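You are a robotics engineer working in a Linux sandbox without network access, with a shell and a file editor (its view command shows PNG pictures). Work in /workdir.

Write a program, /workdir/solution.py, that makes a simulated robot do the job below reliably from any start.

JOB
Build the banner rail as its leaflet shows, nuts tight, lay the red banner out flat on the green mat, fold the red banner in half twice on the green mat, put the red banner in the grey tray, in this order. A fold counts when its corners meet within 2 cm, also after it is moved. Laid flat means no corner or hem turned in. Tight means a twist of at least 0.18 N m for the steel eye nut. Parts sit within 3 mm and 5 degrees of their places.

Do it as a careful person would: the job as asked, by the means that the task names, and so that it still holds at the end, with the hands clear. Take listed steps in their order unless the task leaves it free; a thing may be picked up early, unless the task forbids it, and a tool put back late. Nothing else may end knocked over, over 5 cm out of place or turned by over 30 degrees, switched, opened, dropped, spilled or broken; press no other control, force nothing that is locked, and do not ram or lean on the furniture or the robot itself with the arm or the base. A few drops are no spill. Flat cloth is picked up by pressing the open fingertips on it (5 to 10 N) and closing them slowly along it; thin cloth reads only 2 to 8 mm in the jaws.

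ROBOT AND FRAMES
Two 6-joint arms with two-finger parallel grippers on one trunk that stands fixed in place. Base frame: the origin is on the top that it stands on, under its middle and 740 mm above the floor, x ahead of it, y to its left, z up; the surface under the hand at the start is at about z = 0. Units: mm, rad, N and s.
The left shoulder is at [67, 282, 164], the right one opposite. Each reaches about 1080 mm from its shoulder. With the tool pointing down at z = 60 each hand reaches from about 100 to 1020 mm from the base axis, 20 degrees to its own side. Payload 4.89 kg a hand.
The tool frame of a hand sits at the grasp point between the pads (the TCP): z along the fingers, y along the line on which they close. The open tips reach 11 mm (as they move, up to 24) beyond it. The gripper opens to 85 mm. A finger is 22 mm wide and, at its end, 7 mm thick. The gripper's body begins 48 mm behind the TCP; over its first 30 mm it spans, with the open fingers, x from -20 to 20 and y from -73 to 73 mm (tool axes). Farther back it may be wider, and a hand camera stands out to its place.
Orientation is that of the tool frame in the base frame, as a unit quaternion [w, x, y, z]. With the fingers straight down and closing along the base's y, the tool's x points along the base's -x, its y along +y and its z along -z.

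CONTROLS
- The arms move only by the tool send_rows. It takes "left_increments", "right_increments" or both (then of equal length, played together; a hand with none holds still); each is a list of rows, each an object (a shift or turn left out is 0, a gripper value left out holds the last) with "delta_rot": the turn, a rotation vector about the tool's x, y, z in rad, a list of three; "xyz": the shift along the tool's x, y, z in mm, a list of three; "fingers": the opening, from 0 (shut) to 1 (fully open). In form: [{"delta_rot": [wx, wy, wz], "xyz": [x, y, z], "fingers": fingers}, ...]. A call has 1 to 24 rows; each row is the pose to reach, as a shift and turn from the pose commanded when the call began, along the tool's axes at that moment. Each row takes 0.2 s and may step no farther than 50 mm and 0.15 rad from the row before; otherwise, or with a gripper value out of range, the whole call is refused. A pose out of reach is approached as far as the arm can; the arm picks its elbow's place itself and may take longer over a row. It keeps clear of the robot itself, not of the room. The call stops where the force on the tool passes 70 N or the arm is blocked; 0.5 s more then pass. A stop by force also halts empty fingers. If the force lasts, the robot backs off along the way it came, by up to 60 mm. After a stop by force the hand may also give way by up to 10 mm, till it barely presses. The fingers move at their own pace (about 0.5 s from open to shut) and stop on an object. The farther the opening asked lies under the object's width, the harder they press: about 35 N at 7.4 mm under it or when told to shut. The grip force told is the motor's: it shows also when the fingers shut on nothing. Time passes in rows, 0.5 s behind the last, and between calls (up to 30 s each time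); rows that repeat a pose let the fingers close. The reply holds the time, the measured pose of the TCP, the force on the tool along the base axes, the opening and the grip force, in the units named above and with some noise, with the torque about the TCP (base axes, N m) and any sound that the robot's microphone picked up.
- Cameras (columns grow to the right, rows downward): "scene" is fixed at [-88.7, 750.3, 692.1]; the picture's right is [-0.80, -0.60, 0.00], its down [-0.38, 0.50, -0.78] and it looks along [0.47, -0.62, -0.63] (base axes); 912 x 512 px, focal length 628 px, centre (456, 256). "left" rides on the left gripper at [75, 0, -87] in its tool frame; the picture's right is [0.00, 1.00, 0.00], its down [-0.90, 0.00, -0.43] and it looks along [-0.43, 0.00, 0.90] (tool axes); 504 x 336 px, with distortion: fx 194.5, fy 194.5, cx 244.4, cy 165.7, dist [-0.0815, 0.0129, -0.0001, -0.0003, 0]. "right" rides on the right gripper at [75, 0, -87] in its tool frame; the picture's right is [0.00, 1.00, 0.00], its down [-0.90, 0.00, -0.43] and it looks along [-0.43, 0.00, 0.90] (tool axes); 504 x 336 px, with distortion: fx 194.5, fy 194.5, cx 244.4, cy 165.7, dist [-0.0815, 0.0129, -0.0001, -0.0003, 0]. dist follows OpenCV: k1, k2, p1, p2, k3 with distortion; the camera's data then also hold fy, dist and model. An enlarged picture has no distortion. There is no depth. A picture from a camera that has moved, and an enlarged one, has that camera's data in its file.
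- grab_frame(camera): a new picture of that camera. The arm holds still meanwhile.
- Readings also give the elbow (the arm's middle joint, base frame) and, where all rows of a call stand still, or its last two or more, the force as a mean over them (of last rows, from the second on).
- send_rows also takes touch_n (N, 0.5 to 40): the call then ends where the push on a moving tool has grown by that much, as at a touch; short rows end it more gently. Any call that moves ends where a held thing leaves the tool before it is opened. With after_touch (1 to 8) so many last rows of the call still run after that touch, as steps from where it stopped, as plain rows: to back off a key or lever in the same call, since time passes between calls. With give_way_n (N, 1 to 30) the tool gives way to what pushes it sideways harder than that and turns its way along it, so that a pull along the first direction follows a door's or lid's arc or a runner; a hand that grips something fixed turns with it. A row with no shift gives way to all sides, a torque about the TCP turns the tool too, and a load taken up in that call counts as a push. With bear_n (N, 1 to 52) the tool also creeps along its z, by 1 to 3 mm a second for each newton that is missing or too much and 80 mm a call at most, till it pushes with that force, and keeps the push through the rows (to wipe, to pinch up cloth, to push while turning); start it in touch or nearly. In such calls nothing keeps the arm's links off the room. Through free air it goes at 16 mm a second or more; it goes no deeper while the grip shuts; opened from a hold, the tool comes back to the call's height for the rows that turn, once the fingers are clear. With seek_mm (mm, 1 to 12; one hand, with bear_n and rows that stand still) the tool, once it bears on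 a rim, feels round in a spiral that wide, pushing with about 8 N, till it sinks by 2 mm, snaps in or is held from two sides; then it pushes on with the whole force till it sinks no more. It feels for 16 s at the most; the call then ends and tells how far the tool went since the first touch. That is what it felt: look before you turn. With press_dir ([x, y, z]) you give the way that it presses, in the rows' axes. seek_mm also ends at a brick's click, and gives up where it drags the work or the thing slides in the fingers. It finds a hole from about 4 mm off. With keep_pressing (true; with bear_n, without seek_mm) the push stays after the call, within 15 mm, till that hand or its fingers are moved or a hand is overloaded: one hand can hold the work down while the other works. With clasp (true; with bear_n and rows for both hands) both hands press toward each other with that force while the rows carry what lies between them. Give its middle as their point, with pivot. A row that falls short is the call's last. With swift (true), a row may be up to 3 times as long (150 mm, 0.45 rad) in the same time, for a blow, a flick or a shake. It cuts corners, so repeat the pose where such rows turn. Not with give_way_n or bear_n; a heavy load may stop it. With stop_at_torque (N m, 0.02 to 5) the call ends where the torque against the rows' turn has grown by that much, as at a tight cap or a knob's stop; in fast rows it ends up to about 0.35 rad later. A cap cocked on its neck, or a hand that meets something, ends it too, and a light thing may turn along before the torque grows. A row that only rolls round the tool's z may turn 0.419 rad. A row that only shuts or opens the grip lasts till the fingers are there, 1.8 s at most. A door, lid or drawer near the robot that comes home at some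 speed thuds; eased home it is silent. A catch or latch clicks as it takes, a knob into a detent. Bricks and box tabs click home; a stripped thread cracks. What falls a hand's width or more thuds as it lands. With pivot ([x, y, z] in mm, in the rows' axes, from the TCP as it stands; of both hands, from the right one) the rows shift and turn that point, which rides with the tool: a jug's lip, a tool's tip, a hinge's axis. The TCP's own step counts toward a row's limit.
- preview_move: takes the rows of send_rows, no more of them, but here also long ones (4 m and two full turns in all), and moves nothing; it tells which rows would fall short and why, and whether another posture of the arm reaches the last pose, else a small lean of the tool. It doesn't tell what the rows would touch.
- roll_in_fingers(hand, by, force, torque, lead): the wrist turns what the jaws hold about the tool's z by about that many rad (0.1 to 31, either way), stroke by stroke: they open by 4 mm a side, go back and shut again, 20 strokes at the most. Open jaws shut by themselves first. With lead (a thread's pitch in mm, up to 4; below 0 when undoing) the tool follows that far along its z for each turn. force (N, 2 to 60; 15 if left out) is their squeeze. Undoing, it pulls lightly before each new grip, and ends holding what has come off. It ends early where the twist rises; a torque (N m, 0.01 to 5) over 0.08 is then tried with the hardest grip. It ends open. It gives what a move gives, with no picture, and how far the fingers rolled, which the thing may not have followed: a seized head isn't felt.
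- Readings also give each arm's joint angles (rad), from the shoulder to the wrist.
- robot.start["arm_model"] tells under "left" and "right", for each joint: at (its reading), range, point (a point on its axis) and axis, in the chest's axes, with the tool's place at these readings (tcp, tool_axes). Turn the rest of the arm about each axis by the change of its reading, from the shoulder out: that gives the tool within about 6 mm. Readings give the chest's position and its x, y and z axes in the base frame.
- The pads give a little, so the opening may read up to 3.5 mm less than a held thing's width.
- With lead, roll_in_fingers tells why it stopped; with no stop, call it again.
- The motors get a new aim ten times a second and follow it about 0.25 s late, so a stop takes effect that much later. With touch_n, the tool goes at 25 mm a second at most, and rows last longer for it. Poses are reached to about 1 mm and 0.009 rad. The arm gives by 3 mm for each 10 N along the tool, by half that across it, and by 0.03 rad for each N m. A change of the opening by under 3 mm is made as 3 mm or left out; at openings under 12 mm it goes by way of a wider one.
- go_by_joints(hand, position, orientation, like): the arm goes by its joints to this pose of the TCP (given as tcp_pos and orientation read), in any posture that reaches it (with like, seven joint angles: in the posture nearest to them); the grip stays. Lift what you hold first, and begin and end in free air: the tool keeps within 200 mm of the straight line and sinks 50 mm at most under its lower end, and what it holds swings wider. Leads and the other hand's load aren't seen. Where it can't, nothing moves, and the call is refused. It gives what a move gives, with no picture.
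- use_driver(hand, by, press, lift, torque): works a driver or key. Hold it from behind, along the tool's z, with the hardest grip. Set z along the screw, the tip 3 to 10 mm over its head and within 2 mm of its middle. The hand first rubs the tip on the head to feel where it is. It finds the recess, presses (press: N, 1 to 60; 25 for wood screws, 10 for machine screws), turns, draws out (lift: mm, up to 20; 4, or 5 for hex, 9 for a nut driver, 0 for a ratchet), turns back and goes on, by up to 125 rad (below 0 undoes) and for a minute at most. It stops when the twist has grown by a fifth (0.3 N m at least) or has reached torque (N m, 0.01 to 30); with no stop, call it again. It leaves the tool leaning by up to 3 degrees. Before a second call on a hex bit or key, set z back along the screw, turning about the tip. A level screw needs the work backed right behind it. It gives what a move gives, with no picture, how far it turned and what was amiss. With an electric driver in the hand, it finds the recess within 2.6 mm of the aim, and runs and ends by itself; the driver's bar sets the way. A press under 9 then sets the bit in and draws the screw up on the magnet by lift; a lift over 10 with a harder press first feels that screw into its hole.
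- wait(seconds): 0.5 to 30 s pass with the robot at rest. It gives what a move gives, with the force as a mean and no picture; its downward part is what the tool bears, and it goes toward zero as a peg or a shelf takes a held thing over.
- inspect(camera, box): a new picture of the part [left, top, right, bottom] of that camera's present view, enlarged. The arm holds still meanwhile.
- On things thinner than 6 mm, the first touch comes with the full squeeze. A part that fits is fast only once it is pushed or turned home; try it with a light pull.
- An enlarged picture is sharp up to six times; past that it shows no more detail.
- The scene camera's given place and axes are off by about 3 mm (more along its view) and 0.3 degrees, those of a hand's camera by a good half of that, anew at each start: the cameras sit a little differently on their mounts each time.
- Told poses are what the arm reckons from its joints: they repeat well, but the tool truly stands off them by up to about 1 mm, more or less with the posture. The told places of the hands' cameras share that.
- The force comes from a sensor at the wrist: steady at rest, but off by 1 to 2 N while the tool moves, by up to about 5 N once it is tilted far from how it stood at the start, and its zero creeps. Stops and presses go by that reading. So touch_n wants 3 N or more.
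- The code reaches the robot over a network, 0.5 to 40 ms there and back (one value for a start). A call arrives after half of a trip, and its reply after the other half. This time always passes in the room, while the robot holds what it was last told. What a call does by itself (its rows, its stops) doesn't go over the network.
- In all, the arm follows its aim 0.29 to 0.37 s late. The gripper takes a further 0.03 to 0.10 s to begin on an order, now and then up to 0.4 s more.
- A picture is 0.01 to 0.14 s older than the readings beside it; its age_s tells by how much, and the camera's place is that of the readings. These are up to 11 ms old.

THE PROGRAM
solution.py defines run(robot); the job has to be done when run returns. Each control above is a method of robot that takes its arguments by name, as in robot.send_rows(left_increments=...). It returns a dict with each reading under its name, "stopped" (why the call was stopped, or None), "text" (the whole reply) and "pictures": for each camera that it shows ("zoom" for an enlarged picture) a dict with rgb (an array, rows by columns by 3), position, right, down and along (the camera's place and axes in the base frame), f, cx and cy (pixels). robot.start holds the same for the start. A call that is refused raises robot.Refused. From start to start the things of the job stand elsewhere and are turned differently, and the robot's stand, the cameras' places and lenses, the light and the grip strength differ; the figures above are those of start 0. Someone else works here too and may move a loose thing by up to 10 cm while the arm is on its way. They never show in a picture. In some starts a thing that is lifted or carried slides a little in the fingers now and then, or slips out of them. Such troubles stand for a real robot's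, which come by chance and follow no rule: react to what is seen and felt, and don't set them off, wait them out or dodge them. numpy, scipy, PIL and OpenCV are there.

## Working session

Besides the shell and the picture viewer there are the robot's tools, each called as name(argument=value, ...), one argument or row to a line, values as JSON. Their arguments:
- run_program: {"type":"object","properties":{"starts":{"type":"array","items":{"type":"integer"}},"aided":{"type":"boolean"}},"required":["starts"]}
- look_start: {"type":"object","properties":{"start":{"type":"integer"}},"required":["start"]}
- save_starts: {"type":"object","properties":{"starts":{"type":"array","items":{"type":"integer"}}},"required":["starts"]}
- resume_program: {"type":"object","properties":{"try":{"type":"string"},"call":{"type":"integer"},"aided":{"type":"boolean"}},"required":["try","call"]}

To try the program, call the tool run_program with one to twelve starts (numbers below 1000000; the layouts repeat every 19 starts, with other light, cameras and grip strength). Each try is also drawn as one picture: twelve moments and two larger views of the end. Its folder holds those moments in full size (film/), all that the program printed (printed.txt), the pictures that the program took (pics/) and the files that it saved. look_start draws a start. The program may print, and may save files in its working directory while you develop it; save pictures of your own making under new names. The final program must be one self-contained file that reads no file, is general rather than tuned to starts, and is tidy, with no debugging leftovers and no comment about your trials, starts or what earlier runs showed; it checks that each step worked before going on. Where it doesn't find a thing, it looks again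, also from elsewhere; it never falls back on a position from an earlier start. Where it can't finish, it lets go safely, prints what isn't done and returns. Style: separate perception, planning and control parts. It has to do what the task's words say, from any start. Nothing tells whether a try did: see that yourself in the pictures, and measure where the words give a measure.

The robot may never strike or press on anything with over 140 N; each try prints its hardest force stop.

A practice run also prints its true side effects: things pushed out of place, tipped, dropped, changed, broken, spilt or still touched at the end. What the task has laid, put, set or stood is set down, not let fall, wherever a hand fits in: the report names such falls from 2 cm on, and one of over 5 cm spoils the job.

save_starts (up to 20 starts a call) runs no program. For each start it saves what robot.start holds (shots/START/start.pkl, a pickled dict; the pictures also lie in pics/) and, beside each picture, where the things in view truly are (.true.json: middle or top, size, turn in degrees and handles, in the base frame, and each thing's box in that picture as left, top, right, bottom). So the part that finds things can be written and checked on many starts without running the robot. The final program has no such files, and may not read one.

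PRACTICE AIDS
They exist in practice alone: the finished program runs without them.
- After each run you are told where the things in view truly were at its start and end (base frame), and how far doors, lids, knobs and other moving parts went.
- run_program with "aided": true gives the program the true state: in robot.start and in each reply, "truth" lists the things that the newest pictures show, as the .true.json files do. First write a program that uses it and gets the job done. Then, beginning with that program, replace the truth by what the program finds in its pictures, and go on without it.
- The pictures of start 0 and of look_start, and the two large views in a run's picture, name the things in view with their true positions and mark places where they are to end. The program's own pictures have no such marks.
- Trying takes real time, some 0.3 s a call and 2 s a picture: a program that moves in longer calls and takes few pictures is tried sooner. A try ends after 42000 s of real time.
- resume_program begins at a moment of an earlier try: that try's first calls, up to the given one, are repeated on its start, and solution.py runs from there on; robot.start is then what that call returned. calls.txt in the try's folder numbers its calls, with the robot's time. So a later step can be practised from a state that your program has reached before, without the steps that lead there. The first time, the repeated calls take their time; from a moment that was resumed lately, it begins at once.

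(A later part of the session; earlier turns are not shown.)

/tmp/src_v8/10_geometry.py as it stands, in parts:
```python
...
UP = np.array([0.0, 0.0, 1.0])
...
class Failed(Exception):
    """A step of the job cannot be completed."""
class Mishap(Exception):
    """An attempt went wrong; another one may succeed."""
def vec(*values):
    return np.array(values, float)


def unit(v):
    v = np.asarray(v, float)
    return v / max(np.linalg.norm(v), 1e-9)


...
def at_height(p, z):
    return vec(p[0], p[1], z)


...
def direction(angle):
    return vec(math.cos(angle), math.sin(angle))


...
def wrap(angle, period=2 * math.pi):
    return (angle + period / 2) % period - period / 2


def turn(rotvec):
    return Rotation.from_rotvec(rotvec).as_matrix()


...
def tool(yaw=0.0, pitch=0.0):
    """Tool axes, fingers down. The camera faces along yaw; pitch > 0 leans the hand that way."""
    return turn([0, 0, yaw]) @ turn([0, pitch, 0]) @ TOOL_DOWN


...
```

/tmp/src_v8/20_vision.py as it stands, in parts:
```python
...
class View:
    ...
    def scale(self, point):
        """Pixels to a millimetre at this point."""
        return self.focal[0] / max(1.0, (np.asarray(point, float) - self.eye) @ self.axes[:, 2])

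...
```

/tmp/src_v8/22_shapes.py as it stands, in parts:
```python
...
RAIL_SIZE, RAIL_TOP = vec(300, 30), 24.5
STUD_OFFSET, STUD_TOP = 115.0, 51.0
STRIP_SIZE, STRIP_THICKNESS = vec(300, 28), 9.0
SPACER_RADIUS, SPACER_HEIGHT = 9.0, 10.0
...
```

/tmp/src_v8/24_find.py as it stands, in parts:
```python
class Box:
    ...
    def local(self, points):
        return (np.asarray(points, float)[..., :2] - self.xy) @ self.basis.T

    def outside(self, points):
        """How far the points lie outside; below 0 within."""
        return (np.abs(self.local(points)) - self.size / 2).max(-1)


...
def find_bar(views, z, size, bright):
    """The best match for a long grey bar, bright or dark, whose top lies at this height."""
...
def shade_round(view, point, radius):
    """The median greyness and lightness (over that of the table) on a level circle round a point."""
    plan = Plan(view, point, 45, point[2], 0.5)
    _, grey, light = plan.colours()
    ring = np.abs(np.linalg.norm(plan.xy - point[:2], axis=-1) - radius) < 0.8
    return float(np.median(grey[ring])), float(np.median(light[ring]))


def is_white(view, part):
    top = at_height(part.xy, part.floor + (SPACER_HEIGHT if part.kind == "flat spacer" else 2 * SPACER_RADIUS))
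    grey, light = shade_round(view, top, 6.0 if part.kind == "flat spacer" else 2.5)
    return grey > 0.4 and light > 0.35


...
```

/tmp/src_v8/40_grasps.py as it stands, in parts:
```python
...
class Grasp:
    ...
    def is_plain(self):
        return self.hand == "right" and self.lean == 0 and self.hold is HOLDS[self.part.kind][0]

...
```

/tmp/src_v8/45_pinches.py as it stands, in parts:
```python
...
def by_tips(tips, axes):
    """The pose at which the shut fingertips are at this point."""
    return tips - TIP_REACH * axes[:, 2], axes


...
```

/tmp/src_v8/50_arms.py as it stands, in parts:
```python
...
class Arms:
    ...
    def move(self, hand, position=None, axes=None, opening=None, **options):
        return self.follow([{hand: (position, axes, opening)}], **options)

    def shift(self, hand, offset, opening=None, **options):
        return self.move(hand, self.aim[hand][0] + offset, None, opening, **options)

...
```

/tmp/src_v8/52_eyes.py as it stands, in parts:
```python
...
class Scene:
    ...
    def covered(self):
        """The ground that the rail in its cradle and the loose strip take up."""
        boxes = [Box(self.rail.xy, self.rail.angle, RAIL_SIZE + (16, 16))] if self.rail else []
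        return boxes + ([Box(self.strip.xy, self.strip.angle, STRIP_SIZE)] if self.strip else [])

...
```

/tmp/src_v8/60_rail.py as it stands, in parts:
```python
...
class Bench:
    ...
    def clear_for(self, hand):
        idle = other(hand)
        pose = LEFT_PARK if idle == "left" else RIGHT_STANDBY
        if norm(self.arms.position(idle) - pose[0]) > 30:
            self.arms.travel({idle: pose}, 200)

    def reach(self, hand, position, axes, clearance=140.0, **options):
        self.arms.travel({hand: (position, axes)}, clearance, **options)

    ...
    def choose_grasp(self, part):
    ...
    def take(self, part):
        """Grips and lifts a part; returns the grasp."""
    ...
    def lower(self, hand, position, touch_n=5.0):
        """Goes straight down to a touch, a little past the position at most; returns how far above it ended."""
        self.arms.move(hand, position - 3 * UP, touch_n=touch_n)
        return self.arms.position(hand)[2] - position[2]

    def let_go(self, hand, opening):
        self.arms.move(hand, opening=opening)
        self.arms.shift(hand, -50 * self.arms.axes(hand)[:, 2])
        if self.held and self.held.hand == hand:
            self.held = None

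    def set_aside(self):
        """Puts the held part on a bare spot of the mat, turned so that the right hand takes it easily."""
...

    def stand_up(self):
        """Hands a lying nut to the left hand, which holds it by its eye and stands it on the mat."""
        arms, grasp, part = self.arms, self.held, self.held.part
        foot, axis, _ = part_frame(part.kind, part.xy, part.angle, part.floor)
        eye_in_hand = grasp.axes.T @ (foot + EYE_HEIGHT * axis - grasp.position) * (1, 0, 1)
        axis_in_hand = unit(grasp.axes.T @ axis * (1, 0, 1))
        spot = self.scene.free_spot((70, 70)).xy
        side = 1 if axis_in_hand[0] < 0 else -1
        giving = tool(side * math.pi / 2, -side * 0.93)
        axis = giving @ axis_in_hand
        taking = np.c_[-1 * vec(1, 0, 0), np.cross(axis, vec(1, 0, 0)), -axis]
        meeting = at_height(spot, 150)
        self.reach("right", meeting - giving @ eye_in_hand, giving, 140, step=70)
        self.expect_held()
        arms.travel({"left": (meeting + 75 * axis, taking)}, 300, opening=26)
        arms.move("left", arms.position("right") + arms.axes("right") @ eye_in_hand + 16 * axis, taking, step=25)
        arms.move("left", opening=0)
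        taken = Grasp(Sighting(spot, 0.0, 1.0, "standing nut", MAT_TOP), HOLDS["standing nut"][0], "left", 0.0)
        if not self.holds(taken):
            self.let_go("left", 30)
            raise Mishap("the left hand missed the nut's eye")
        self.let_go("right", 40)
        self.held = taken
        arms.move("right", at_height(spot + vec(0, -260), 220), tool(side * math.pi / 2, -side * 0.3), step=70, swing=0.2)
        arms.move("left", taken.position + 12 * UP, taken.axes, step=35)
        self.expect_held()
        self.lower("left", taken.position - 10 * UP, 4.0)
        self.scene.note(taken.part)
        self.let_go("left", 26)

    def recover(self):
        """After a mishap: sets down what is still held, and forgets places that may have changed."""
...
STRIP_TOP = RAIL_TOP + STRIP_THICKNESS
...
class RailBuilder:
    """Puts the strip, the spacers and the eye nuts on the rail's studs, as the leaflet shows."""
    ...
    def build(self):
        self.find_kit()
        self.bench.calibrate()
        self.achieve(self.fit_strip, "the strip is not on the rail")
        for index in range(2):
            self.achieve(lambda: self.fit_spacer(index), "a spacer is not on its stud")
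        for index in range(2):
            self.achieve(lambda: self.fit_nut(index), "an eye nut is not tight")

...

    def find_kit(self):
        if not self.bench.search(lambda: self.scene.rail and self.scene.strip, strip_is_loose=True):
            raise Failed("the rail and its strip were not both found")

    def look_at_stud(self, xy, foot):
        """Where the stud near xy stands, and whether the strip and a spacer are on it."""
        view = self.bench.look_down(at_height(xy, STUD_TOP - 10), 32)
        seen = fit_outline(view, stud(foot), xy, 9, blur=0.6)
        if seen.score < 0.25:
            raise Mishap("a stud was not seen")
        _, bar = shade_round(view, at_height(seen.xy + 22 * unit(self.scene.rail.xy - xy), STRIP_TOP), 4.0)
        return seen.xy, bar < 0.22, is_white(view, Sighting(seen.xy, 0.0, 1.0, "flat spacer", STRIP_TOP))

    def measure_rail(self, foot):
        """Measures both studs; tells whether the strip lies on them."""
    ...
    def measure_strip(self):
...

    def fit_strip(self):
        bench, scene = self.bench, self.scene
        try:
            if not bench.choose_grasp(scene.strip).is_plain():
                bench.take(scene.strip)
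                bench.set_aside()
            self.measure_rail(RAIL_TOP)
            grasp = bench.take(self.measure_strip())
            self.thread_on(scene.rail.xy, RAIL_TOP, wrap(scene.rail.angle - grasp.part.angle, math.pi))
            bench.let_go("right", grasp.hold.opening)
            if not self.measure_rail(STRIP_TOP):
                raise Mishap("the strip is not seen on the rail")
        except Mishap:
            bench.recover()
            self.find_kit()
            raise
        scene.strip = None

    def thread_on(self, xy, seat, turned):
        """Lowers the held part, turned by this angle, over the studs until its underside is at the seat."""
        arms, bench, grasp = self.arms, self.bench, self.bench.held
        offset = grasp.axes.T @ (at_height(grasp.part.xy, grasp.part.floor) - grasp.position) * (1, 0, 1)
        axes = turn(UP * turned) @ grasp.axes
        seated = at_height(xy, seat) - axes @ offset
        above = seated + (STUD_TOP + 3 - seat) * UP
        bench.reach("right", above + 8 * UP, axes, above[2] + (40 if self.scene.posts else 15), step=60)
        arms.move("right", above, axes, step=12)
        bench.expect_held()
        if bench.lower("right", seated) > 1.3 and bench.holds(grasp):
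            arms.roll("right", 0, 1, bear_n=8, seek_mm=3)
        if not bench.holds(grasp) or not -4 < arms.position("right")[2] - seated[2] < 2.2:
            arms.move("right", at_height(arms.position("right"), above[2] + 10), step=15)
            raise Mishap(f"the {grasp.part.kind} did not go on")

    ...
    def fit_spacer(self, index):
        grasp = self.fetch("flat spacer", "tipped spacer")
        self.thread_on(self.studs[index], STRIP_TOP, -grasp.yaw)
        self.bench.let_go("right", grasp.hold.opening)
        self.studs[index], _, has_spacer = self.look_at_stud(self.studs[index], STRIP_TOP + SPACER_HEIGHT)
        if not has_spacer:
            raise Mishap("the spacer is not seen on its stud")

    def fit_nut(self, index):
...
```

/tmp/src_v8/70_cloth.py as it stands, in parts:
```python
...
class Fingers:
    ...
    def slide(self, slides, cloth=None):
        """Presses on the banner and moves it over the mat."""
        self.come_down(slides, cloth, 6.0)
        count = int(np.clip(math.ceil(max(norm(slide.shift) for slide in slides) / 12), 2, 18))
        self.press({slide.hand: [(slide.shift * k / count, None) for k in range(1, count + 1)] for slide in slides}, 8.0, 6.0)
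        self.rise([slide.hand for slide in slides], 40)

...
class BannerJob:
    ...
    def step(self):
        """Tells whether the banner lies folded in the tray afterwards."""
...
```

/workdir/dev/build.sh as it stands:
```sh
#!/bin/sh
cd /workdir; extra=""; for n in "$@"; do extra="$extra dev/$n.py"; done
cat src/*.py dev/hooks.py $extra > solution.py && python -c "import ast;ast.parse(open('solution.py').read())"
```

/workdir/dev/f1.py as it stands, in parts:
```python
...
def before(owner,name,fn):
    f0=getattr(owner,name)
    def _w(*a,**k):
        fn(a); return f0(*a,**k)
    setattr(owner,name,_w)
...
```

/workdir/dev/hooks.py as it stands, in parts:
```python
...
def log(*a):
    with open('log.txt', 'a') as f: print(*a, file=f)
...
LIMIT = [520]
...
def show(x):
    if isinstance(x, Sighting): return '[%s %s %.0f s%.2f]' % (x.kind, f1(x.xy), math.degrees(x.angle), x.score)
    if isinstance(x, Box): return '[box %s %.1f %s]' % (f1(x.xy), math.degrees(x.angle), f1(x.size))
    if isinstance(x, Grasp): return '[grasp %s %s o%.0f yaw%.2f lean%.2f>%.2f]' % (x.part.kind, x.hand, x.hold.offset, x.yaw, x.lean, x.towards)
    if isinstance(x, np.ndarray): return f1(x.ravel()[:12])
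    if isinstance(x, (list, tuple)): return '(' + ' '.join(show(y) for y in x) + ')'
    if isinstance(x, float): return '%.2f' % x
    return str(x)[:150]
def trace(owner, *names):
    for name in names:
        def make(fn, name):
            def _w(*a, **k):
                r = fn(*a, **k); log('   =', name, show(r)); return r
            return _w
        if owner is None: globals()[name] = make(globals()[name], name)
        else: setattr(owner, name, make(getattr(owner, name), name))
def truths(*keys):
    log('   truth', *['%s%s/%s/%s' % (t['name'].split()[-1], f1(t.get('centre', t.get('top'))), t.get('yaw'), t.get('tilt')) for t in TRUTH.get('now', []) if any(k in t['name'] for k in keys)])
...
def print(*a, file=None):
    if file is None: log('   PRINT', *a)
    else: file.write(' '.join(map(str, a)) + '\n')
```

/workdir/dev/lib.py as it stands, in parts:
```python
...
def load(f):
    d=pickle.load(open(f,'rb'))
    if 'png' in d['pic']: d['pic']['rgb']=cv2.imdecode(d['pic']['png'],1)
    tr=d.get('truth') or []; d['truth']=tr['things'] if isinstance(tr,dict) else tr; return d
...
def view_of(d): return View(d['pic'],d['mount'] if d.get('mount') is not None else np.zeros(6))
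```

```bash
cd /workdir; python - <<'E'
p='src/60_rail.py'; s=open(p).read()
def rep(a,b):
    global s
    assert s.count(a)==1,(a,s.count(a)); s=s.replace(a,b)
rep('''    def stand_up(self):''','''    def drag_aside(self, strip):
        """Presses on the strip and draws it away from the rail."""
        rail = self.scene.rail
        away = rail.basis[1] * math.copysign(1, rail.local(strip.xy)[1])
        position, axes = by_tips(at_height(strip.xy + 3 * away, STRIP_THICKNESS), tool(rail.angle))
        self.clear_for("right")
        self.reach("right", position + STUD_TOP * UP, axes, opening=0)
        self.lower("right", position, 4.0)
        self.arms.shift("right", at_height(45 * away, 0), step=5, bear_n=8)
        self.arms.move("right", self.arms.position("right") + 60 * UP)

    def stand_up(self):''')
a=s.index("        self.achieve(self.fit_strip,"); b=s.index("    def find_kit(self):")
s=s[:a]+'''        self.achieve(self.fit_strip, self.has_strip, "the strip is not on the rail")
        for index in range(2):
            self.achieve(lambda: self.fit_spacer(index), lambda: self.has_spacer(index), "a spacer is not on its stud")
        for index in range(2):
            self.achieve(lambda: self.fit_nut(index), lambda: len(self.scene.posts) > index, "an eye nut is not tight")

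    def achieve(self, step, is_done, complaint):
        """Repeats a step until its result is seen."""
        for attempt in range(12):
            try:
                if attempt and is_done():
                    return
                step()
            except Mishap as mishap:
                print("trying again:", mishap)
                self.bench.recover()
        raise Failed(complaint)

'''+s[b:]
rep('''        _, bar = shade_round(view, at_height(seen.xy + 22 * unit(self.scene.rail.xy - xy), STRIP_TOP), 4.0)
        return seen.xy, bar < 0.22, is_white(''','''        light = max(shade_round(view, at_height(seen.xy + side * 22 * self.scene.rail.basis[0], STRIP_TOP), 4.0)[1]
                    for side in (-1, 1))
        return seen.xy, light < 0.28, is_white(''')
a=s.index("    def fit_strip(self):"); b=s.index("    def thread_on(self")
s=s[:a]+'''    def fit_strip(self):
        """Puts the strip on the studs; one that lies against the rail is only drawn away from it."""
        bench, scene = self.bench, self.scene
        if scene.strip is None:
            self.find_kit()
        cradle, half = scene.covered()[0], STRIP_SIZE[0] / 2 * direction(scene.strip.angle)
        if cradle.outside(scene.strip.xy) < 30:
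            return bench.drag_aside(scene.strip)
        leaning = cradle.outside(scene.strip.xy + np.outer(np.linspace(-1, 1, 13), half)).min() < 12
        if leaning or not bench.choose_grasp(scene.strip).is_plain():
            bench.take(scene.strip)
            bench.set_aside()
        self.measure_rail(RAIL_TOP)
        grasp = bench.take(self.measure_strip())
        self.thread_on(scene.rail.xy, RAIL_TOP, wrap(scene.rail.angle - grasp.part.angle, math.pi))
        bench.let_go("right", grasp.hold.opening)

    def has_strip(self):
        self.scene.strip = None
        try:
            return self.measure_rail(STRIP_TOP)
        except Mishap:
            return False

'''+s[b:]
rep('''        self.studs[index], _, has_spacer = self.look_at_stud(self.studs[index], STRIP_TOP + SPACER_HEIGHT)
        if not has_spacer:
            raise Mishap("the spacer is not seen on its stud")
''','''
    def has_spacer(self, index):
        self.studs[index], _, seen = self.look_at_stud(self.studs[index], STRIP_TOP + SPACER_HEIGHT)
        return seen
''')
open(p,'w').write(s)
p='src/70_cloth.py'; s=open(p).read()
rep("for k in range(1, count + 1)] for slide in slides}, 8.0, 6.0)","for k in range(1, count + 1)] for slide in slides}, 6.0, 6.0)")
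open(p,'w').write(s)
E
cat > dev/p3.py <<'E'
# drops of the strip near the rail
trace(RailBuilder,'has_strip','has_spacer'); before(Bench,'drag_aside',lambda a:(log('   = DRAG',show(a[1])),truths('strip')))
CASES=[(0,0,0),(0,12,0),(0,28,0),(0,42,0),(0,-14,0),(0,-40,0),(0,0,0.16),(25,0,0),(0,20,0.17),(0,20,-0.17),(0,5,0),(20,30,0.4)]
_t0=RailBuilder.thread_on; DROPPED=[]
def _thread(self,xy,seat,turned):
    if DROPPED: return _t0(self,xy,seat,turned)
    import os
    k=int(os.getcwd().rsplit('start',1)[-1].split('/')[0]) % 12 if 'start' in os.getcwd() else int(abs(self.arms.robot.start['right_tcp_pos'][0])*10)%12
    dx,dy,da=CASES[k]; DROPPED.append(1); log('   = CASE',k,CASES[k],os.getcwd())
    grasp=self.bench.held; axes=turn(UP*(turned+da))@grasp.axes
    p=at_height(xy+(dx,dy),grasp.position[2]+STUD_TOP+4)
    self.bench.reach('right',p+8*UP,axes,p[2]+15,step=60); self.arms.move('right',p,axes,step=12)
    self.arms.move('right',opening=45)
    raise Mishap('dropped on purpose')
RailBuilder.thread_on=_thread
def _stop(a): truths('strip'); raise SystemError('strip is on')
before(RailBuilder,'fit_spacer',_stop)
LIMIT[0]=300
E
dev/build.sh f2 v4 f4 p3
```

```text
(no output)
```

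run_program(
  starts=[312,313,314,315,316,317,318,319,320,321,322,323],
  aided=true,
)

```text
start 312: the program ran to its end; ended at 54 s after 52 calls; force stops 0; side effects: none; picture: runs/062_start312/film.png
truly, at the start (base frame, mm): black clamp strip middle [250.0, 261.0, 5.0], turned 8.0 degrees; white nylon spacer middle [67.0, 291.0, 5.0], turned 27.0 degrees; white nylon spacer middle [261.0, 424.0, 5.0], turned 77.0 degrees; steel eye nut middle [275.0, 364.0, 8.0], turned -162.0 degrees; steel eye nut middle [355.0, 340.0, 8.0], turned 119.0 degrees; red banner middle [389.0, -202.0, 25.0], its own corners [[265.0, -253.0, 4.0], [371.0, -257.0, 4.0], [490.0, -324.0, 4.0], [447.0, -146.0, 5.0]], 25% lying open; green mat top [322.0, -150.0, 3.0], turned -90.0 degrees; grey tray top [380.0, -557.0, 4.0], turned -87.0 degrees; banner rail leaflet middle [594.0, 150.0, 133.0], turned -90.0 degrees; banner rail middle [322.0, 185.0, 29.0], turned 0.0 degrees
truly, at the end (base frame, mm): black clamp strip middle [323.0, 186.0, 29.0], turned 0.0 degrees; steel eye nut middle [355.0, 340.0, 8.0], turned 119.0 degrees; red banner middle [389.0, -202.0, 25.0], its own corners [[265.0, -253.0, 4.0], [371.0, -257.0, 4.0], [490.0, -324.0, 4.0], [447.0, -146.0, 5.0]], 25% lying open; green mat top [322.0, -150.0, 3.0], turned -90.0 degrees; grey tray top [380.0, -557.0, 4.0], turned -87.0 degrees; banner rail leaflet middle [594.0, 150.0, 133.0], turned -90.0 degrees; banner rail middle [323.0, 185.0, 29.0], turned 0.0 degrees

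start 313: the program ran to its end; ended at 83 s after 81 calls; force stops 0; side effects: none; picture: runs/062_start313/film.png
truly, at the start (base frame, mm): black clamp strip middle [335.0, 309.0, 5.0], turned 5.0 degrees; white nylon spacer middle [228.0, 432.0, 5.0], turned 68.0 degrees; white nylon spacer middle [340.0, 411.0, 5.0], turned 73.0 degrees; steel eye nut middle [478.0, 378.0, 8.0], turned -180.0 degrees; steel eye nut middle [388.0, 449.0, 8.0], turned -36.0 degrees; red banner middle [359.0, -37.0, 25.0], its own corners [[294.0, -137.0, 4.0], [380.0, -95.0, 4.0], [520.0, -39.0, 22.0], [330.0, -47.0, 69.0]], 22% lying open; green mat top [372.0, -100.0, 3.0], turned -90.0 degrees; grey tray top [382.0, -515.0, 4.0], turned -91.0 degrees; banner rail leaflet middle [644.0, 200.0, 133.0], turned -90.0 degrees; banner rail middle [372.0, 235.0, 29.0], turned 0.0 degrees
truly, at the end (base frame, mm): black clamp strip middle [371.0, 319.0, 14.0], turned -2.0 degrees; white nylon spacer middle [340.0, 411.0, 5.0], turned 73.0 degrees; steel eye nut middle [478.0, 378.0, 8.0], turned -180.0 degrees; steel eye nut middle [388.0, 449.0, 8.0], turned -36.0 degrees; red banner middle [359.0, -37.0, 25.0], its own corners [[294.0, -137.0, 4.0], [380.0, -95.0, 4.0], [520.0, -39.0, 22.0], [330.0, -47.0, 69.0]], 22% lying open; green mat top [372.0, -100.0, 3.0], turned -90.0 degrees; grey tray top [382.0, -515.0, 4.0], turned -91.0 degrees; grey tray middle [382.0, -515.0, 18.0], turned -91.0 degrees

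start 314: the program ran to its end; ended at 98 s after 98 calls; force stops 0; side effects: none; picture: runs/062_start314/film.png
truly, at the start (base frame, mm): black clamp strip middle [373.0, 311.0, 5.0], turned -3.0 degrees; white nylon spacer middle [295.0, 388.0, 5.0], turned -124.0 degrees; white nylon spacer middle [523.0, 388.0, 5.0], turned 88.0 degrees; steel eye nut middle [79.0, 264.0, 8.0], turned -94.0 degrees; steel eye nut middle [383.0, 373.0, 8.0], turned -99.0 degrees; red banner middle [320.0, -47.0, 24.0], its own corners [[256.0, -169.0, 4.0], [353.0, -109.0, 8.0], [435.0, -64.0, 4.0], [280.0, 10.0, 51.0]], 22% lying open; green mat top [372.0, -100.0, 3.0], turned -90.0 degrees; grey tray top [331.0, -548.0, 4.0], turned -96.0 degrees; banner rail leaflet middle [646.0, 218.0, 133.0], turned -89.0 degrees; banner rail middle [372.0, 235.0, 29.0], turned 0.0 degrees
truly, at the end (base frame, mm):

start 315: the program ran to its end; ended at 93 s after 96 calls; force stops 0; side effects: none; picture: runs/062_start315/film.png
truly, at the start (base frame, mm): black clamp strip middle [342.0, 320.0, 5.0], turned 4.0 degrees; white nylon spacer middle [219.0, 421.0, 5.0], turned -105.0 degrees; white nylon spacer middle [376.0, 406.0, 5.0], turned -48.0 degrees; steel eye nut middle [328.0, 385.0, 8.0], turned 74.0 degrees; steel eye nut middle [450.0, 418.0, 8.0], turned -160.0 degrees; red banner middle [399.0, -164.0, 27.0], its own corners [[323.0, -252.0, 4.0], [410.0, -221.0, 4.0], [537.0, -193.0, 4.0], [370.0, -95.0, 33.0]], 21% lying open; green mat top [372.0, -100.0, 3.0], turned -90.0 degrees; grey tray top [443.0, -546.0, 4.0], turned -91.0 degrees; banner rail leaflet middle [644.0, 200.0, 133.0], turned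 -90.0 degrees; banner rail middle [372.0, 235.0, 29.0], turned 0.0 degrees
truly, at the end (base frame, mm): black clamp strip middle [374.0, 236.0, 29.0], turned 0.0 degrees; white nylon spacer middle [376.0, 406.0, 5.0], turned -48.0 degrees; steel eye nut middle [328.0, 385.0, 8.0], turned 74.0 degrees; steel eye nut middle [450.0, 418.0, 8.0], turned -160.0 degrees; red banner middle [399.0, -164.0, 27.0], its own corners [[323.0, -252.0, 4.0], [410.0, -221.0, 4.0], [537.0, -193.0, 4.0], [370.0, -95.0, 33.0]], 21% lying open; grey tray top [443.0, -546.0, 4.0], turned -91.0 degrees; banner rail leaflet middle [644.0, 200.0, 133.0], turned -90.0 degrees; banner rail middle [373.0, 236.0, 29.0], turned 0.0 degrees

start 316: the program ran to its end; ended at 85 s after 90 calls; force stops 0; side effects: none; picture: runs/062_start316/film.png
truly, at the start (base frame, mm): black clamp strip middle [364.0, 271.0, 5.0], turned -1.0 degrees; white nylon spacer middle [446.0, 372.0, 5.0], turned 63.0 degrees; white nylon spacer middle [176.0, 391.0, 5.0], turned -85.0 degrees; steel eye nut middle [375.0, 348.0, 8.0], turned 125.0 degrees; red banner middle [367.0, -94.0, 25.0], its own corners [[288.0, -198.0, 4.0], [391.0, -157.0, 4.0], [525.0, -120.0, 6.0], [369.0, -22.0, 29.0]], 23% lying open; green mat top [372.0, -150.0, 3.0], turned -90.0 degrees; grey tray top [401.0, -581.0, 4.0], turned -84.0 degrees; banner rail leaflet middle [644.0, 150.0, 133.0], turned -90.0 degrees; banner rail middle [372.0, 185.0, 29.0], turned 0.0 degrees
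truly, at the end (base frame, mm): black clamp strip middle [371.0, 186.0, 29.0], turned 0.0 degrees; white nylon spacer middle [446.0, 372.0, 5.0], turned 63.0 degrees; steel eye nut middle [37.0, 172.0, 8.0], turned -7.0 degrees; steel eye nut middle [375.0, 348.0, 8.0], turned 125.0 degrees; red banner middle [367.0, -94.0, 25.0], its own corners [[288.0, -198.0, 4.0], [391.0, -157.0, 4.0], [525.0, -120.0, 6.0], [369.0, -22.0, 29.0]], 23% lying open; green mat top [372.0, -150.0, 3.0], turned -90.0 degrees; banner rail leaflet middle [644.0, 150.0, 133.0], turned -90.0 degrees; banner rail middle [372.0, 186.0, 29.0], turned 0.0 degrees

start 317: the program ran to its end; ended at 303 s after 258 calls; force stops 0; side effects: none; picture: runs/062_start317/film.png
truly, at the start (base frame, mm): black clamp strip middle [297.0, 254.0, 5.0], turned 179.0 degrees; white nylon spacer middle [365.0, 319.0, 5.0], turned 155.0 degrees; white nylon spacer middle [40.0, 226.0, 5.0], turned -77.0 degrees; steel eye nut middle [259.0, 411.0, 8.0], turned 128.0 degrees; red banner middle [314.0, -169.0, 24.0], its own corners [[216.0, -249.0, 4.0], [309.0, -219.0, 4.0], [466.0, -239.0, 4.0], [333.0, -106.0, 39.0]], 24% lying open; green mat top [322.0, -150.0, 3.0], turned -90.0 degrees; grey tray top [319.0, -582.0, 4.0], turned -82.0 degrees; banner rail leaflet middle [594.0, 150.0, 133.0], turned -90.0 degrees; banner rail middle [322.0, 185.0, 29.0], turned 0.0 degrees
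truly, at the end (base frame, mm): black clamp strip middle [323.0, 144.0, 5.0], turned 180.0 degrees; white nylon spacer middle [365.0, 319.0, 5.0], turned 155.0 degrees; white nylon spacer middle [40.0, 226.0, 5.0], turned -77.0 degrees; steel eye nut middle [259.0, 411.0, 8.0], turned 128.0 degrees; steel eye nut middle [90.0, 282.0, 8.0], turned 79.0 degrees; red banner middle [314.0, -169.0, 24.0], its own corners [[216.0, -249.0, 4.0], [309.0, -219.0, 4.0], [466.0, -239.0, 4.0], [333.0, -106.0, 39.0]], 24% lying open; green mat top [322.0, -150.0, 3.0], turned -90.0 degrees; banner rail middle [322.0, 185.0, 29.0], turned 0.0 degrees

start 318: the program ran to its end; ended at 257 s after 291 calls; force stops 0; side effects: none; picture: runs/062_start318/film.png
truly, at the start (base frame, mm): black clamp strip middle [323.0, 244.0, 5.0], turned -1.0 degrees; white nylon spacer middle [51.0, 286.0, 5.0], turned 14.0 degrees; white nylon spacer middle [378.0, 402.0, 5.0], turned -44.0 degrees; steel eye nut middle [282.0, 404.0, 8.0], turned 101.0 degrees; steel eye nut middle [423.0, 356.0, 8.0], turned 172.0 degrees; red banner middle [326.0, -177.0, 23.0], its own corners [[211.0, -254.0, 4.0], [318.0, -257.0, 4.0], [479.0, -253.0, 4.0], [343.0, -102.0, 4.0]], 31% lying open; green mat top [322.0, -150.0, 3.0], turned -90.0 degrees; banner rail leaflet middle [594.0, 150.0, 133.0], turned -90.0 degrees; banner rail middle [322.0, 185.0, 29.0], turned 0.0 degrees
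truly, at the end (base frame, mm): black clamp strip middle [322.0, 185.0, 29.0], turned 9.0 degrees; white nylon spacer middle [51.0, 286.0, 5.0], turned 14.0 degrees; white nylon spacer middle [378.0, 402.0, 5.0], turned -44.0 degrees; steel eye nut middle [282.0, 404.0, 8.0], turned 101.0 degrees; steel eye nut middle [423.0, 356.0, 8.0], turned 172.0 degrees; red banner middle [326.0, -177.0, 23.0], its own corners [[211.0, -254.0, 4.0], [318.0, -257.0, 4.0], [479.0, -253.0, 4.0], [343.0, -102.0, 4.0]], 31% lying open; grey tray top [359.0, -594.0, 4.0], turned -96.0 degrees; banner rail leaflet middle [594.0, 150.0, 133.0], turned -90.0 degrees; banner rail middle [322.0, 185.0, 29.0], turned 0.0 degrees

start 319: the program ran to its end; ended at 169 s after 158 calls; force stops 0; side effects: none; picture: runs/062_start319/film.png
truly, at the start (base frame, mm): black clamp strip middle [300.0, 311.0, 5.0], turned 4.0 degrees; white nylon spacer middle [300.0, 430.0, 5.0], turned 51.0 degrees; white nylon spacer middle [260.0, 397.0, 5.0], turned -105.0 degrees; steel eye nut middle [381.0, 442.0, 8.0], turned -59.0 degrees; steel eye nut middle [477.0, 400.0, 8.0], turned 154.0 degrees; red banner middle [340.0, -57.0, 23.0], its own corners [[254.0, -171.0, 4.0], [360.0, -141.0, 4.0], [504.0, -59.0, 4.0], [342.0, 12.0, 29.0]], 24% lying open; green mat top [372.0, -100.0, 3.0], turned -90.0 degrees; grey tray top [465.0, -527.0, 4.0], turned -78.0 degrees; banner rail leaflet middle [644.0, 200.0, 133.0], turned -90.0 degrees; banner rail middle [372.0, 235.0, 29.0], turned 0.0 degrees
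truly, at the end (base frame, mm): black clamp strip middle [373.0, 234.0, 29.0], turned 0.0 degrees; white nylon spacer middle [300.0, 430.0, 5.0], turned 51.0 degrees; white nylon spacer middle [260.0, 397.0, 5.0], turned -105.0 degrees; steel eye nut middle [381.0, 442.0, 8.0], turned -59.0 degrees; steel eye nut middle [477.0, 400.0, 8.0], turned 154.0 degrees; red banner middle [340.0, -57.0, 23.0], its own corners [[254.0, -171.0, 4.0], [360.0, -141.0, 4.0], [504.0, -59.0, 4.0], [342.0, 12.0, 29.0]], 24% lying open; grey tray top [465.0, -527.0, 4.0], turned -78.0 degrees; banner rail leaflet middle [644.0, 200.0, 133.0], turned -90.0 degrees; banner rail middle [372.0, 234.0, 29.0], turned 0.0 degrees

start 320: the program ran to its end; ended at 92 s after 91 calls; force stops 0; side effects: none; picture: runs/062_start320/film.png
truly, at the start (base frame, mm): black clamp strip middle [372.0, 307.0, 5.0], turned 0.0 degrees; white nylon spacer middle [173.0, 244.0, 5.0], turned -60.0 degrees; white nylon spacer middle [538.0, 456.0, 5.0], turned -4.0 degrees; steel eye nut middle [388.0, 450.0, 8.0], turned 37.0 degrees; steel eye nut middle [263.0, 356.0, 8.0], turned 108.0 degrees; red banner middle [349.0, -110.0, 24.0], its own corners [[230.0, -148.0, 4.0], [325.0, -173.0, 4.0], [469.0, -217.0, 4.0], [399.0, -54.0, 20.0]], 23% lying open; green mat top [372.0, -100.0, 3.0], turned -90.0 degrees; grey tray top [461.0, -540.0, 4.0], turned -93.0 degrees; banner rail leaflet middle [644.0, 200.0, 133.0], turned -90.0 degrees; banner rail middle [372.0, 235.0, 29.0], turned 0.0 degrees
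truly, at the end (base frame, mm): black clamp strip middle [372.0, 236.0, 29.0], turned 0.0 degrees; white nylon spacer middle [538.0, 456.0, 5.0], turned -4.0 degrees; steel eye nut middle [388.0, 450.0, 8.0], turned 37.0 degrees; red banner middle [349.0, -110.0, 24.0], its own corners [[230.0, -148.0, 4.0], [325.0, -173.0, 4.0], [469.0, -217.0, 4.0], [399.0, -54.0, 20.0]], 23% lying open; banner rail leaflet middle [644.0, 200.0, 133.0], turned -90.0 degrees; banner rail middle [372.0, 236.0, 29.0], turned 0.0 degrees

start 321: the program ran to its end; ended at 102 s after 95 calls; force stops 0; side effects: none; picture: runs/062_start321/film.png
truly, at the start (base frame, mm): black clamp strip middle [303.0, 340.0, 5.0], turned 4.0 degrees; white nylon spacer middle [214.0, 421.0, 5.0], turned 60.0 degrees; white nylon spacer middle [422.0, 392.0, 5.0], turned 169.0 degrees; steel eye nut middle [490.0, 322.0, 8.0], turned 15.0 degrees; steel eye nut middle [407.0, 451.0, 8.0], turned 106.0 degrees; red banner middle [354.0, -109.0, 25.0], its own corners [[235.0, -165.0, 4.0], [343.0, -169.0, 5.0], [484.0, -204.0, 4.0], [401.0, -43.0, 16.0]], 25% lying open; green mat top [372.0, -100.0, 3.0], turned -90.0 degrees; grey tray top [475.0, -522.0, 4.0], turned -70.0 degrees; banner rail leaflet middle [644.0, 200.0, 133.0], turned -90.0 degrees; banner rail middle [372.0, 235.0, 29.0], turned 0.0 degrees
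truly, at the end (base frame, mm): black clamp strip middle [372.0, 235.0, 29.0], turned 0.0 degrees; white nylon spacer middle [422.0, 392.0, 5.0], turned 169.0 degrees; steel eye nut middle [492.0, 343.0, 8.0], turned 14.0 degrees; steel eye nut middle [407.0, 451.0, 8.0], turned 106.0 degrees; red banner middle [354.0, -109.0, 25.0], its own corners [[235.0, -165.0, 4.0], [343.0, -169.0, 5.0], [484.0, -204.0, 4.0], [401.0, -43.0, 16.0]], 25% lying open; grey tray top [475.0, -522.0, 4.0], turned -70.0 degrees; banner rail leaflet middle [644.0, 200.0, 133.0], turned -90.0 degrees; banner rail middle [372.0, 235.0, 29.0], turned 0.0 degrees

start 322: the program ran to its end; ended at 96 s after 96 calls; force stops 0; side effects: none; picture: runs/062_start322/film.png
truly, at the start (base frame, mm): black clamp strip middle [372.0, 307.0, 5.0], turned 0.0 degrees; white nylon spacer middle [449.0, 355.0, 5.0], turned -151.0 degrees; steel eye nut middle [250.0, 361.0, 8.0], turned -32.0 degrees; steel eye nut middle [279.0, 450.0, 8.0], turned 72.0 degrees; red banner middle [447.0, -120.0, 23.0], its own corners [[352.0, -218.0, 4.0], [455.0, -202.0, 4.0], [529.0, -165.0, 4.0], [427.0, 10.0, 4.0]], 28% lying open; green mat top [372.0, -100.0, 3.0], turned -90.0 degrees; grey tray top [329.0, -503.0, 4.0], turned -95.0 degrees; banner rail leaflet middle [644.0, 200.0, 133.0], turned -90.0 degrees; banner rail middle [372.0, 235.0, 29.0], turned 0.0 degrees
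truly, at the end (base frame, mm): black clamp strip middle [373.0, 235.0, 29.0], turned 0.0 degrees; white nylon spacer middle [177.0, 214.0, 5.0], turned -117.0 degrees; white nylon spacer middle [449.0, 355.0, 5.0], turned -151.0 degrees; steel eye nut middle [250.0, 361.0, 8.0], turned -32.0 degrees; steel eye nut middle [279.0, 450.0, 8.0], turned 72.0 degrees; red banner middle [447.0, -120.0, 23.0], its own corners [[352.0, -218.0, 4.0], [455.0, -202.0, 4.0], [529.0, -165.0, 4.0], [427.0, 10.0, 4.0]], 28% lying open; green mat top [372.0, -100.0, 3.0], turned -90.0 degrees; banner rail leaflet middle [644.0, 200.0, 133.0], turned -90.0 degrees; banner rail middle [372.0, 235.0, 29.0], turned 0.0 degrees

start 323: the program ran to its end; ended at 134 s after 125 calls; force stops 0; side effects: none; picture: runs/062_start323/film.png
truly, at the start (base frame, mm): black clamp strip middle [348.0, 297.0, 5.0], turned 1.0 degrees; white nylon spacer middle [121.0, 293.0, 5.0], turned 81.0 degrees; white nylon spacer middle [368.0, 423.0, 5.0], turned 15.0 degrees; steel eye nut middle [273.0, 437.0, 8.0], turned 161.0 degrees; steel eye nut middle [389.0, 364.0, 8.0], turned 29.0 degrees; red banner middle [347.0, -36.0, 23.0], its own corners [[218.0, -102.0, 4.0], [331.0, -54.0, 4.0], [498.0, -105.0, 4.0], [369.0, 24.0, 39.0]], 24% lying open; green mat top [372.0, -100.0, 3.0], turned -90.0 degrees; banner rail leaflet middle [644.0, 200.0, 133.0], turned -90.0 degrees
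truly, at the end (base frame, mm): black clamp strip middle [371.0, 236.0, 29.0], turned 0.0 degrees; white nylon spacer middle [121.0, 293.0, 5.0], turned 81.0 degrees; white nylon spacer middle [368.0, 423.0, 5.0], turned 15.0 degrees; steel eye nut middle [273.0, 437.0, 8.0], turned 161.0 degrees; steel eye nut middle [389.0, 364.0, 8.0], turned 29.0 degrees; red banner middle [347.0, -36.0, 23.0], its own corners [[218.0, -102.0, 4.0], [331.0, -54.0, 4.0], [498.0, -105.0, 4.0], [369.0, 24.0, 39.0]], 24% lying open; grey tray top [327.0, -535.0, 4.0], turned -103.0 degrees; banner rail leaflet middle [644.0, 200.0, 133.0], turned -90.0 degrees; banner rail middle [371.0, 236.0, 29.0], turned 0.0 degrees
```

```bash
cd /workdir; for s in 313 314 315 316 317 318 319 320 321 322 323; do echo "== $s"; awk '/CASE/{f=1} f' runs/062_start$s/log.txt | grep "CASE\|PRINT\|DRAG\|truth \|has_strip\|lower<drag\|drag_aside<.*bear\|Error" | cut -c1-130 | sed 's#/tmp.*##' | head -14; done
```

```text
== 313
   = CASE 1 (0, 12, 0) /workdir/runs/062_start313
   PRINT trying again: dropped on purpose
   = has_strip False
   PRINT not done: the rail, and laying out, folding and putting away the banner (the rail and its strip were not both found)
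== 314
   = CASE 2 (0, 28, 0) /workdir/runs/062_start314
   PRINT trying again: dropped on purpose
   = has_strip False
   = has_strip True
    def _stop(a): truths('strip'); raise SystemError('strip is on')
SystemError: strip is on
== 315
   = CASE 3 (0, 42, 0) /workdir/runs/062_start315
   PRINT trying again: dropped on purpose
   = has_strip False
   = has_strip True
   truth strip(374.0,236.0,29.0)/0.0/180
    def _stop(a): truths('strip'); raise SystemError('strip is on')
SystemError: strip is on
== 316
   = CASE 4 (0, -14, 0) /workdir/runs/062_start316
   PRINT trying again: dropped on purpose
   = has_strip False
   = has_strip True
   truth strip(371.0,186.0,29.0)/0.0/180
    def _stop(a): truths('strip'); raise SystemError('strip is on')
SystemError: strip is on
== 317
   = CASE 5 (0, -40, 0) /workdir/runs/062_start317
   PRINT trying again: dropped on purpose
   = has_strip False
   = DRAG [strip (321.3,145.9) 0 s1.00]
   truth strip(321.0,146.0,5.0)/180.0/0
69 77.1 lower<drag_aside touch_n=4 r(321.3,143.1,32.4) F(0.2,-0.1,1.3) T0.01 j0.92 w0.0 STOP the force on the tool changed by as m
70 79.6 drag_aside<fit_strip bear_n=8 r(321.7,99.3,26.8) F(-0.5,5.7,8.5) T0.01 j0.86 w0.0 
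   = has_strip False
   = DRAG [strip (321.6,145.9) 0 s1.00]
   truth strip(321.0,146.0,5.0)/180.0/0
91 104.0 lower<drag_aside touch_n=4 r(321.8,143.2,32.7) F(0.6,0.0,1.0) T0.01 j0.92 w0.0 STOP the force on the tool changed by as m
92 106.4 drag_aside<fit_strip bear_n=8 r(322.3,99.5,26.7) F(0.2,5.7,8.0) T-0.01 j0.87 w0.0 
   = has_strip False
   = DRAG [strip (321.9,145.7) 0 s1.00]
== 318
   = CASE 6 (0, 0, 0.16) /workdir/runs/062_start318
   PRINT trying again: dropped on purpose
   = has_strip False
   PRINT trying again: a stud was not seen
   = has_strip False
   PRINT trying again: a stud was not seen
   = has_strip False
   PRINT trying again: a stud was not seen
   = has_strip False
   PRINT trying again: a stud was not seen
   = has_strip False
   PRINT trying again: a stud was not seen
   = has_strip False
   PRINT trying again: a stud was not seen
== 319
   = CASE 7 (25, 0, 0) /workdir/runs/062_start319
   PRINT trying again: dropped on purpose
   = has_strip False
   = DRAG [strip (391.3,239.4) 0 s1.00]
   truth strip(397.0,235.0,56.0)/0.0/0
67 69.3 lower<drag_aside touch_n=4 r(391.2,243.0,83.5) F(0.9,0.2,0.4) T0.00 j0.93 w0.0 STOP the force on the tool changed by as mu
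68 71.8 drag_aside<fit_strip bear_n=8 r(391.3,287.1,57.9) F(0.8,0.2,0.4) T0.01 j0.96 w0.0 
   = has_strip False
   = DRAG [strip (395.4,251.1) 0 s1.00]
   truth strip(397.0,247.0,39.0)/0.0/70
90 95.2 lower<drag_aside touch_n=4 r(395.7,254.3,71.3) F(0.5,0.2,1.1) T0.02 j0.93 w0.0 STOP the force on the tool changed by as mu
91 97.6 drag_aside<fit_strip bear_n=8 r(395.2,299.1,54.5) F(0.8,0.3,-0.3) T0.01 j0.96 w0.0 
   = has_strip False
   = DRAG [strip (398.2,279.8) 2 s1.00]
== 320
   = CASE 8 (0, 20, 0.17) /workdir/runs/062_start320
   PRINT trying again: dropped on purpose
   = has_strip False
   = has_strip True
   truth strip(372.0,236.0,29.0)/0.0/0
    def _stop(a): truths('strip'); raise SystemError('strip is on')
SystemError: strip is on
== 321
   = CASE 9 (0, 20, -0.17) /workdir/runs/062_start321
   PRINT trying again: dropped on purpose
   = has_strip False
   = has_strip True
   truth strip(372.0,235.0,29.0)/0.0/0
    def _stop(a): truths('strip'); raise SystemError('strip is on')
SystemError: strip is on
== 322
   = CASE 10 (0, 5, 0) /workdir/runs/062_start322
   PRINT trying again: dropped on purpose
   = has_strip False
   = has_strip True
   truth strip(373.0,235.0,29.0)/0.0/0
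    def _stop(a): truths('strip'); raise SystemError('strip is on')
SystemError: strip is on
== 323
   = CASE 11 (20, 30, 0.4) /workdir/runs/062_start323
   PRINT trying again: dropped on purpose
   = has_strip False
   = DRAG [strip (385.2,275.9) 22 s1.00]
   truth strip(389.0,273.0,23.0)/23.0/14
69 70.6 lower<drag_aside touch_n=4 r(385.5,279.1,50.9) F(0.4,0.5,1.9) T0.02 j0.96 w0.0 STOP the force on the tool changed by as mu
70 73.0 drag_aside<fit_strip bear_n=8 r(385.7,323.9,46.7) F(-0.1,-1.7,6.5) T-0.01 j0.99 w0.0 
   = has_strip False
   = has_strip True
   truth strip(371.0,236.0,29.0)/0.0/0
    def _stop(a): truths('strip'); raise SystemError('strip is on')
SystemError: strip is on
```

```bash
cd /workdir; awk '/CASE/{f=1} f' runs/062_start318/log.txt | grep "find_bar\|look_at\|PRINT\|choose" | head -14; cat > /tmp/t_edge.py <<'E'
import sys; sys.path.insert(0,'/workdir/dev')
from lib import *
def views(d,a,b): 
    fs=[f for f in sorted(glob.glob(d+'/*_search.pkl')) if a<=int(os.path.basename(f)[:3])<=b]
    V=[view_of(load(f)) for f in fs]
    return [v for v in V if v.scale(vec(330,250,0))<3.0 or True],fs
for d,a,b in (('runs/062_start313',20,99),('runs/062_start318',20,45),('runs/062_start313',0,19)):
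    L=open(d+'/log.txt').read().split('\n'); V=[]; out=[]
    groups=[[l.split()[-1] for l in L[i+1:i+4] if '  pic' in l] for i,l in enumerate(L) if 'search<find_kit' in l and ' r(' in l]
    groups=[g for g in groups if g and a<=int(g[0][:3])<=b][:4]
    for g in groups:
        V+=[view_of(load(d+'/'+n+'.pkl')) for n in g]
        for z,size in ((9,STRIP_SIZE),(28,vec(300,9)),(20,vec(300,15))):
            r=find_bar(V,z,size,False); print(d,len(V),z,r and (r.xy,round(math.degrees(r.angle))))
E
python /tmp/t_edge.py
```

```text
   PRINT trying again: dropped on purpose
50 49.9 look_down<look_at_stud  r(227.8,184.9,116.2) F(-0.2,-0.1,0.3) T-0.01 j1.08 w48.4 
   = look_at_stud ((206.3,185.2) False False)
52 52.3 look_down<look_at_stud  r(456.2,186.0,116.0) F(-0.6,-0.4,-0.1) T0.00 j0.80 w48.4 
   = look_at_stud ((435.7,185.3) False True)
   = find_bar [box (513.4,86.8) -90.0 (300.0,30.0)]
   = find_bar [box (362.4,193.1) 9.0 (300.0,28.0)]
   = find_bar [box (513.4,86.8) -90.0 (300.0,30.0)]
   = find_bar [box (320.6,186.1) 9.0 (300.0,28.0)]
   = choose_grasp [grasp strip right o0 yaw0.16 lean0.00>0.00]
72 72.0 look_down<look_at_stud  r(533.9,201.6,114.9) F(-0.9,-0.6,-0.1) T0.01 j0.74 w48.4 
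   PRINT trying again: a stud was not seen
74 73.3 look_down<look_at_stud  r(532.9,202.2,115.1) F(-0.6,-0.6,-0.2) T0.02 j0.75 w48.4 
   = find_bar [box (513.6,86.7) -90.0 (300.0,30.0)]
runs/062_start313 3 9 None
runs/062_start313 3 28 (array([386.95, 317.01]), -2)
runs/062_start313 3 20 (array([389.44, 319.66]), -2)
runs/062_start313 6 9 None
runs/062_start313 6 28 (array([371.07, 317.38]), -2)
runs/062_start313 6 20 (array([371.3 , 320.12]), -2)
runs/062_start313 9 9 None
runs/062_start313 9 28 (array([371.  , 317.04]), -2)
runs/062_start313 9 20 (array([371.52, 319.97]), -2)
runs/062_start313 11 9 None
runs/062_start313 11 28 (array([371.  , 317.04]), -2)
runs/062_start313 11 20 (array([371.52, 319.97]), -2)
runs/062_start318 3 9 (array([362.4 , 193.12]), 9)
runs/062_start318 3 28 (array([341.32, 188.21]), 10)
runs/062_start318 3 20 (array([343.22, 189.59]), 9)
runs/062_start318 6 9 (array([320.59, 186.14]), 9)
runs/062_start318 6 28 (array([321.05, 185.41]), 9)
runs/062_start318 6 20 (array([320.9 , 185.62]), 9)
runs/062_start318 9 9 (array([320.39, 186.13]), 9)
runs/062_start318 9 28 (array([320.96, 185.43]), 9)
runs/062_start318 9 20 (array([320.79, 185.65]), 9)
runs/062_start313 3 9 (array([392.54, 314.93]), 6)
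runs/062_start313 3 28 (array([387.83, 307.56]), 4)
runs/062_start313 3 20 (array([390.07, 310.37]), 4)
runs/062_start313 6 9 (array([334.8 , 309.56]), 4)
runs/062_start313 6 28 (array([331.74, 303.1 ]), 4)
runs/062_start313 6 20 (array([334.03, 305.9 ]), 4)
```

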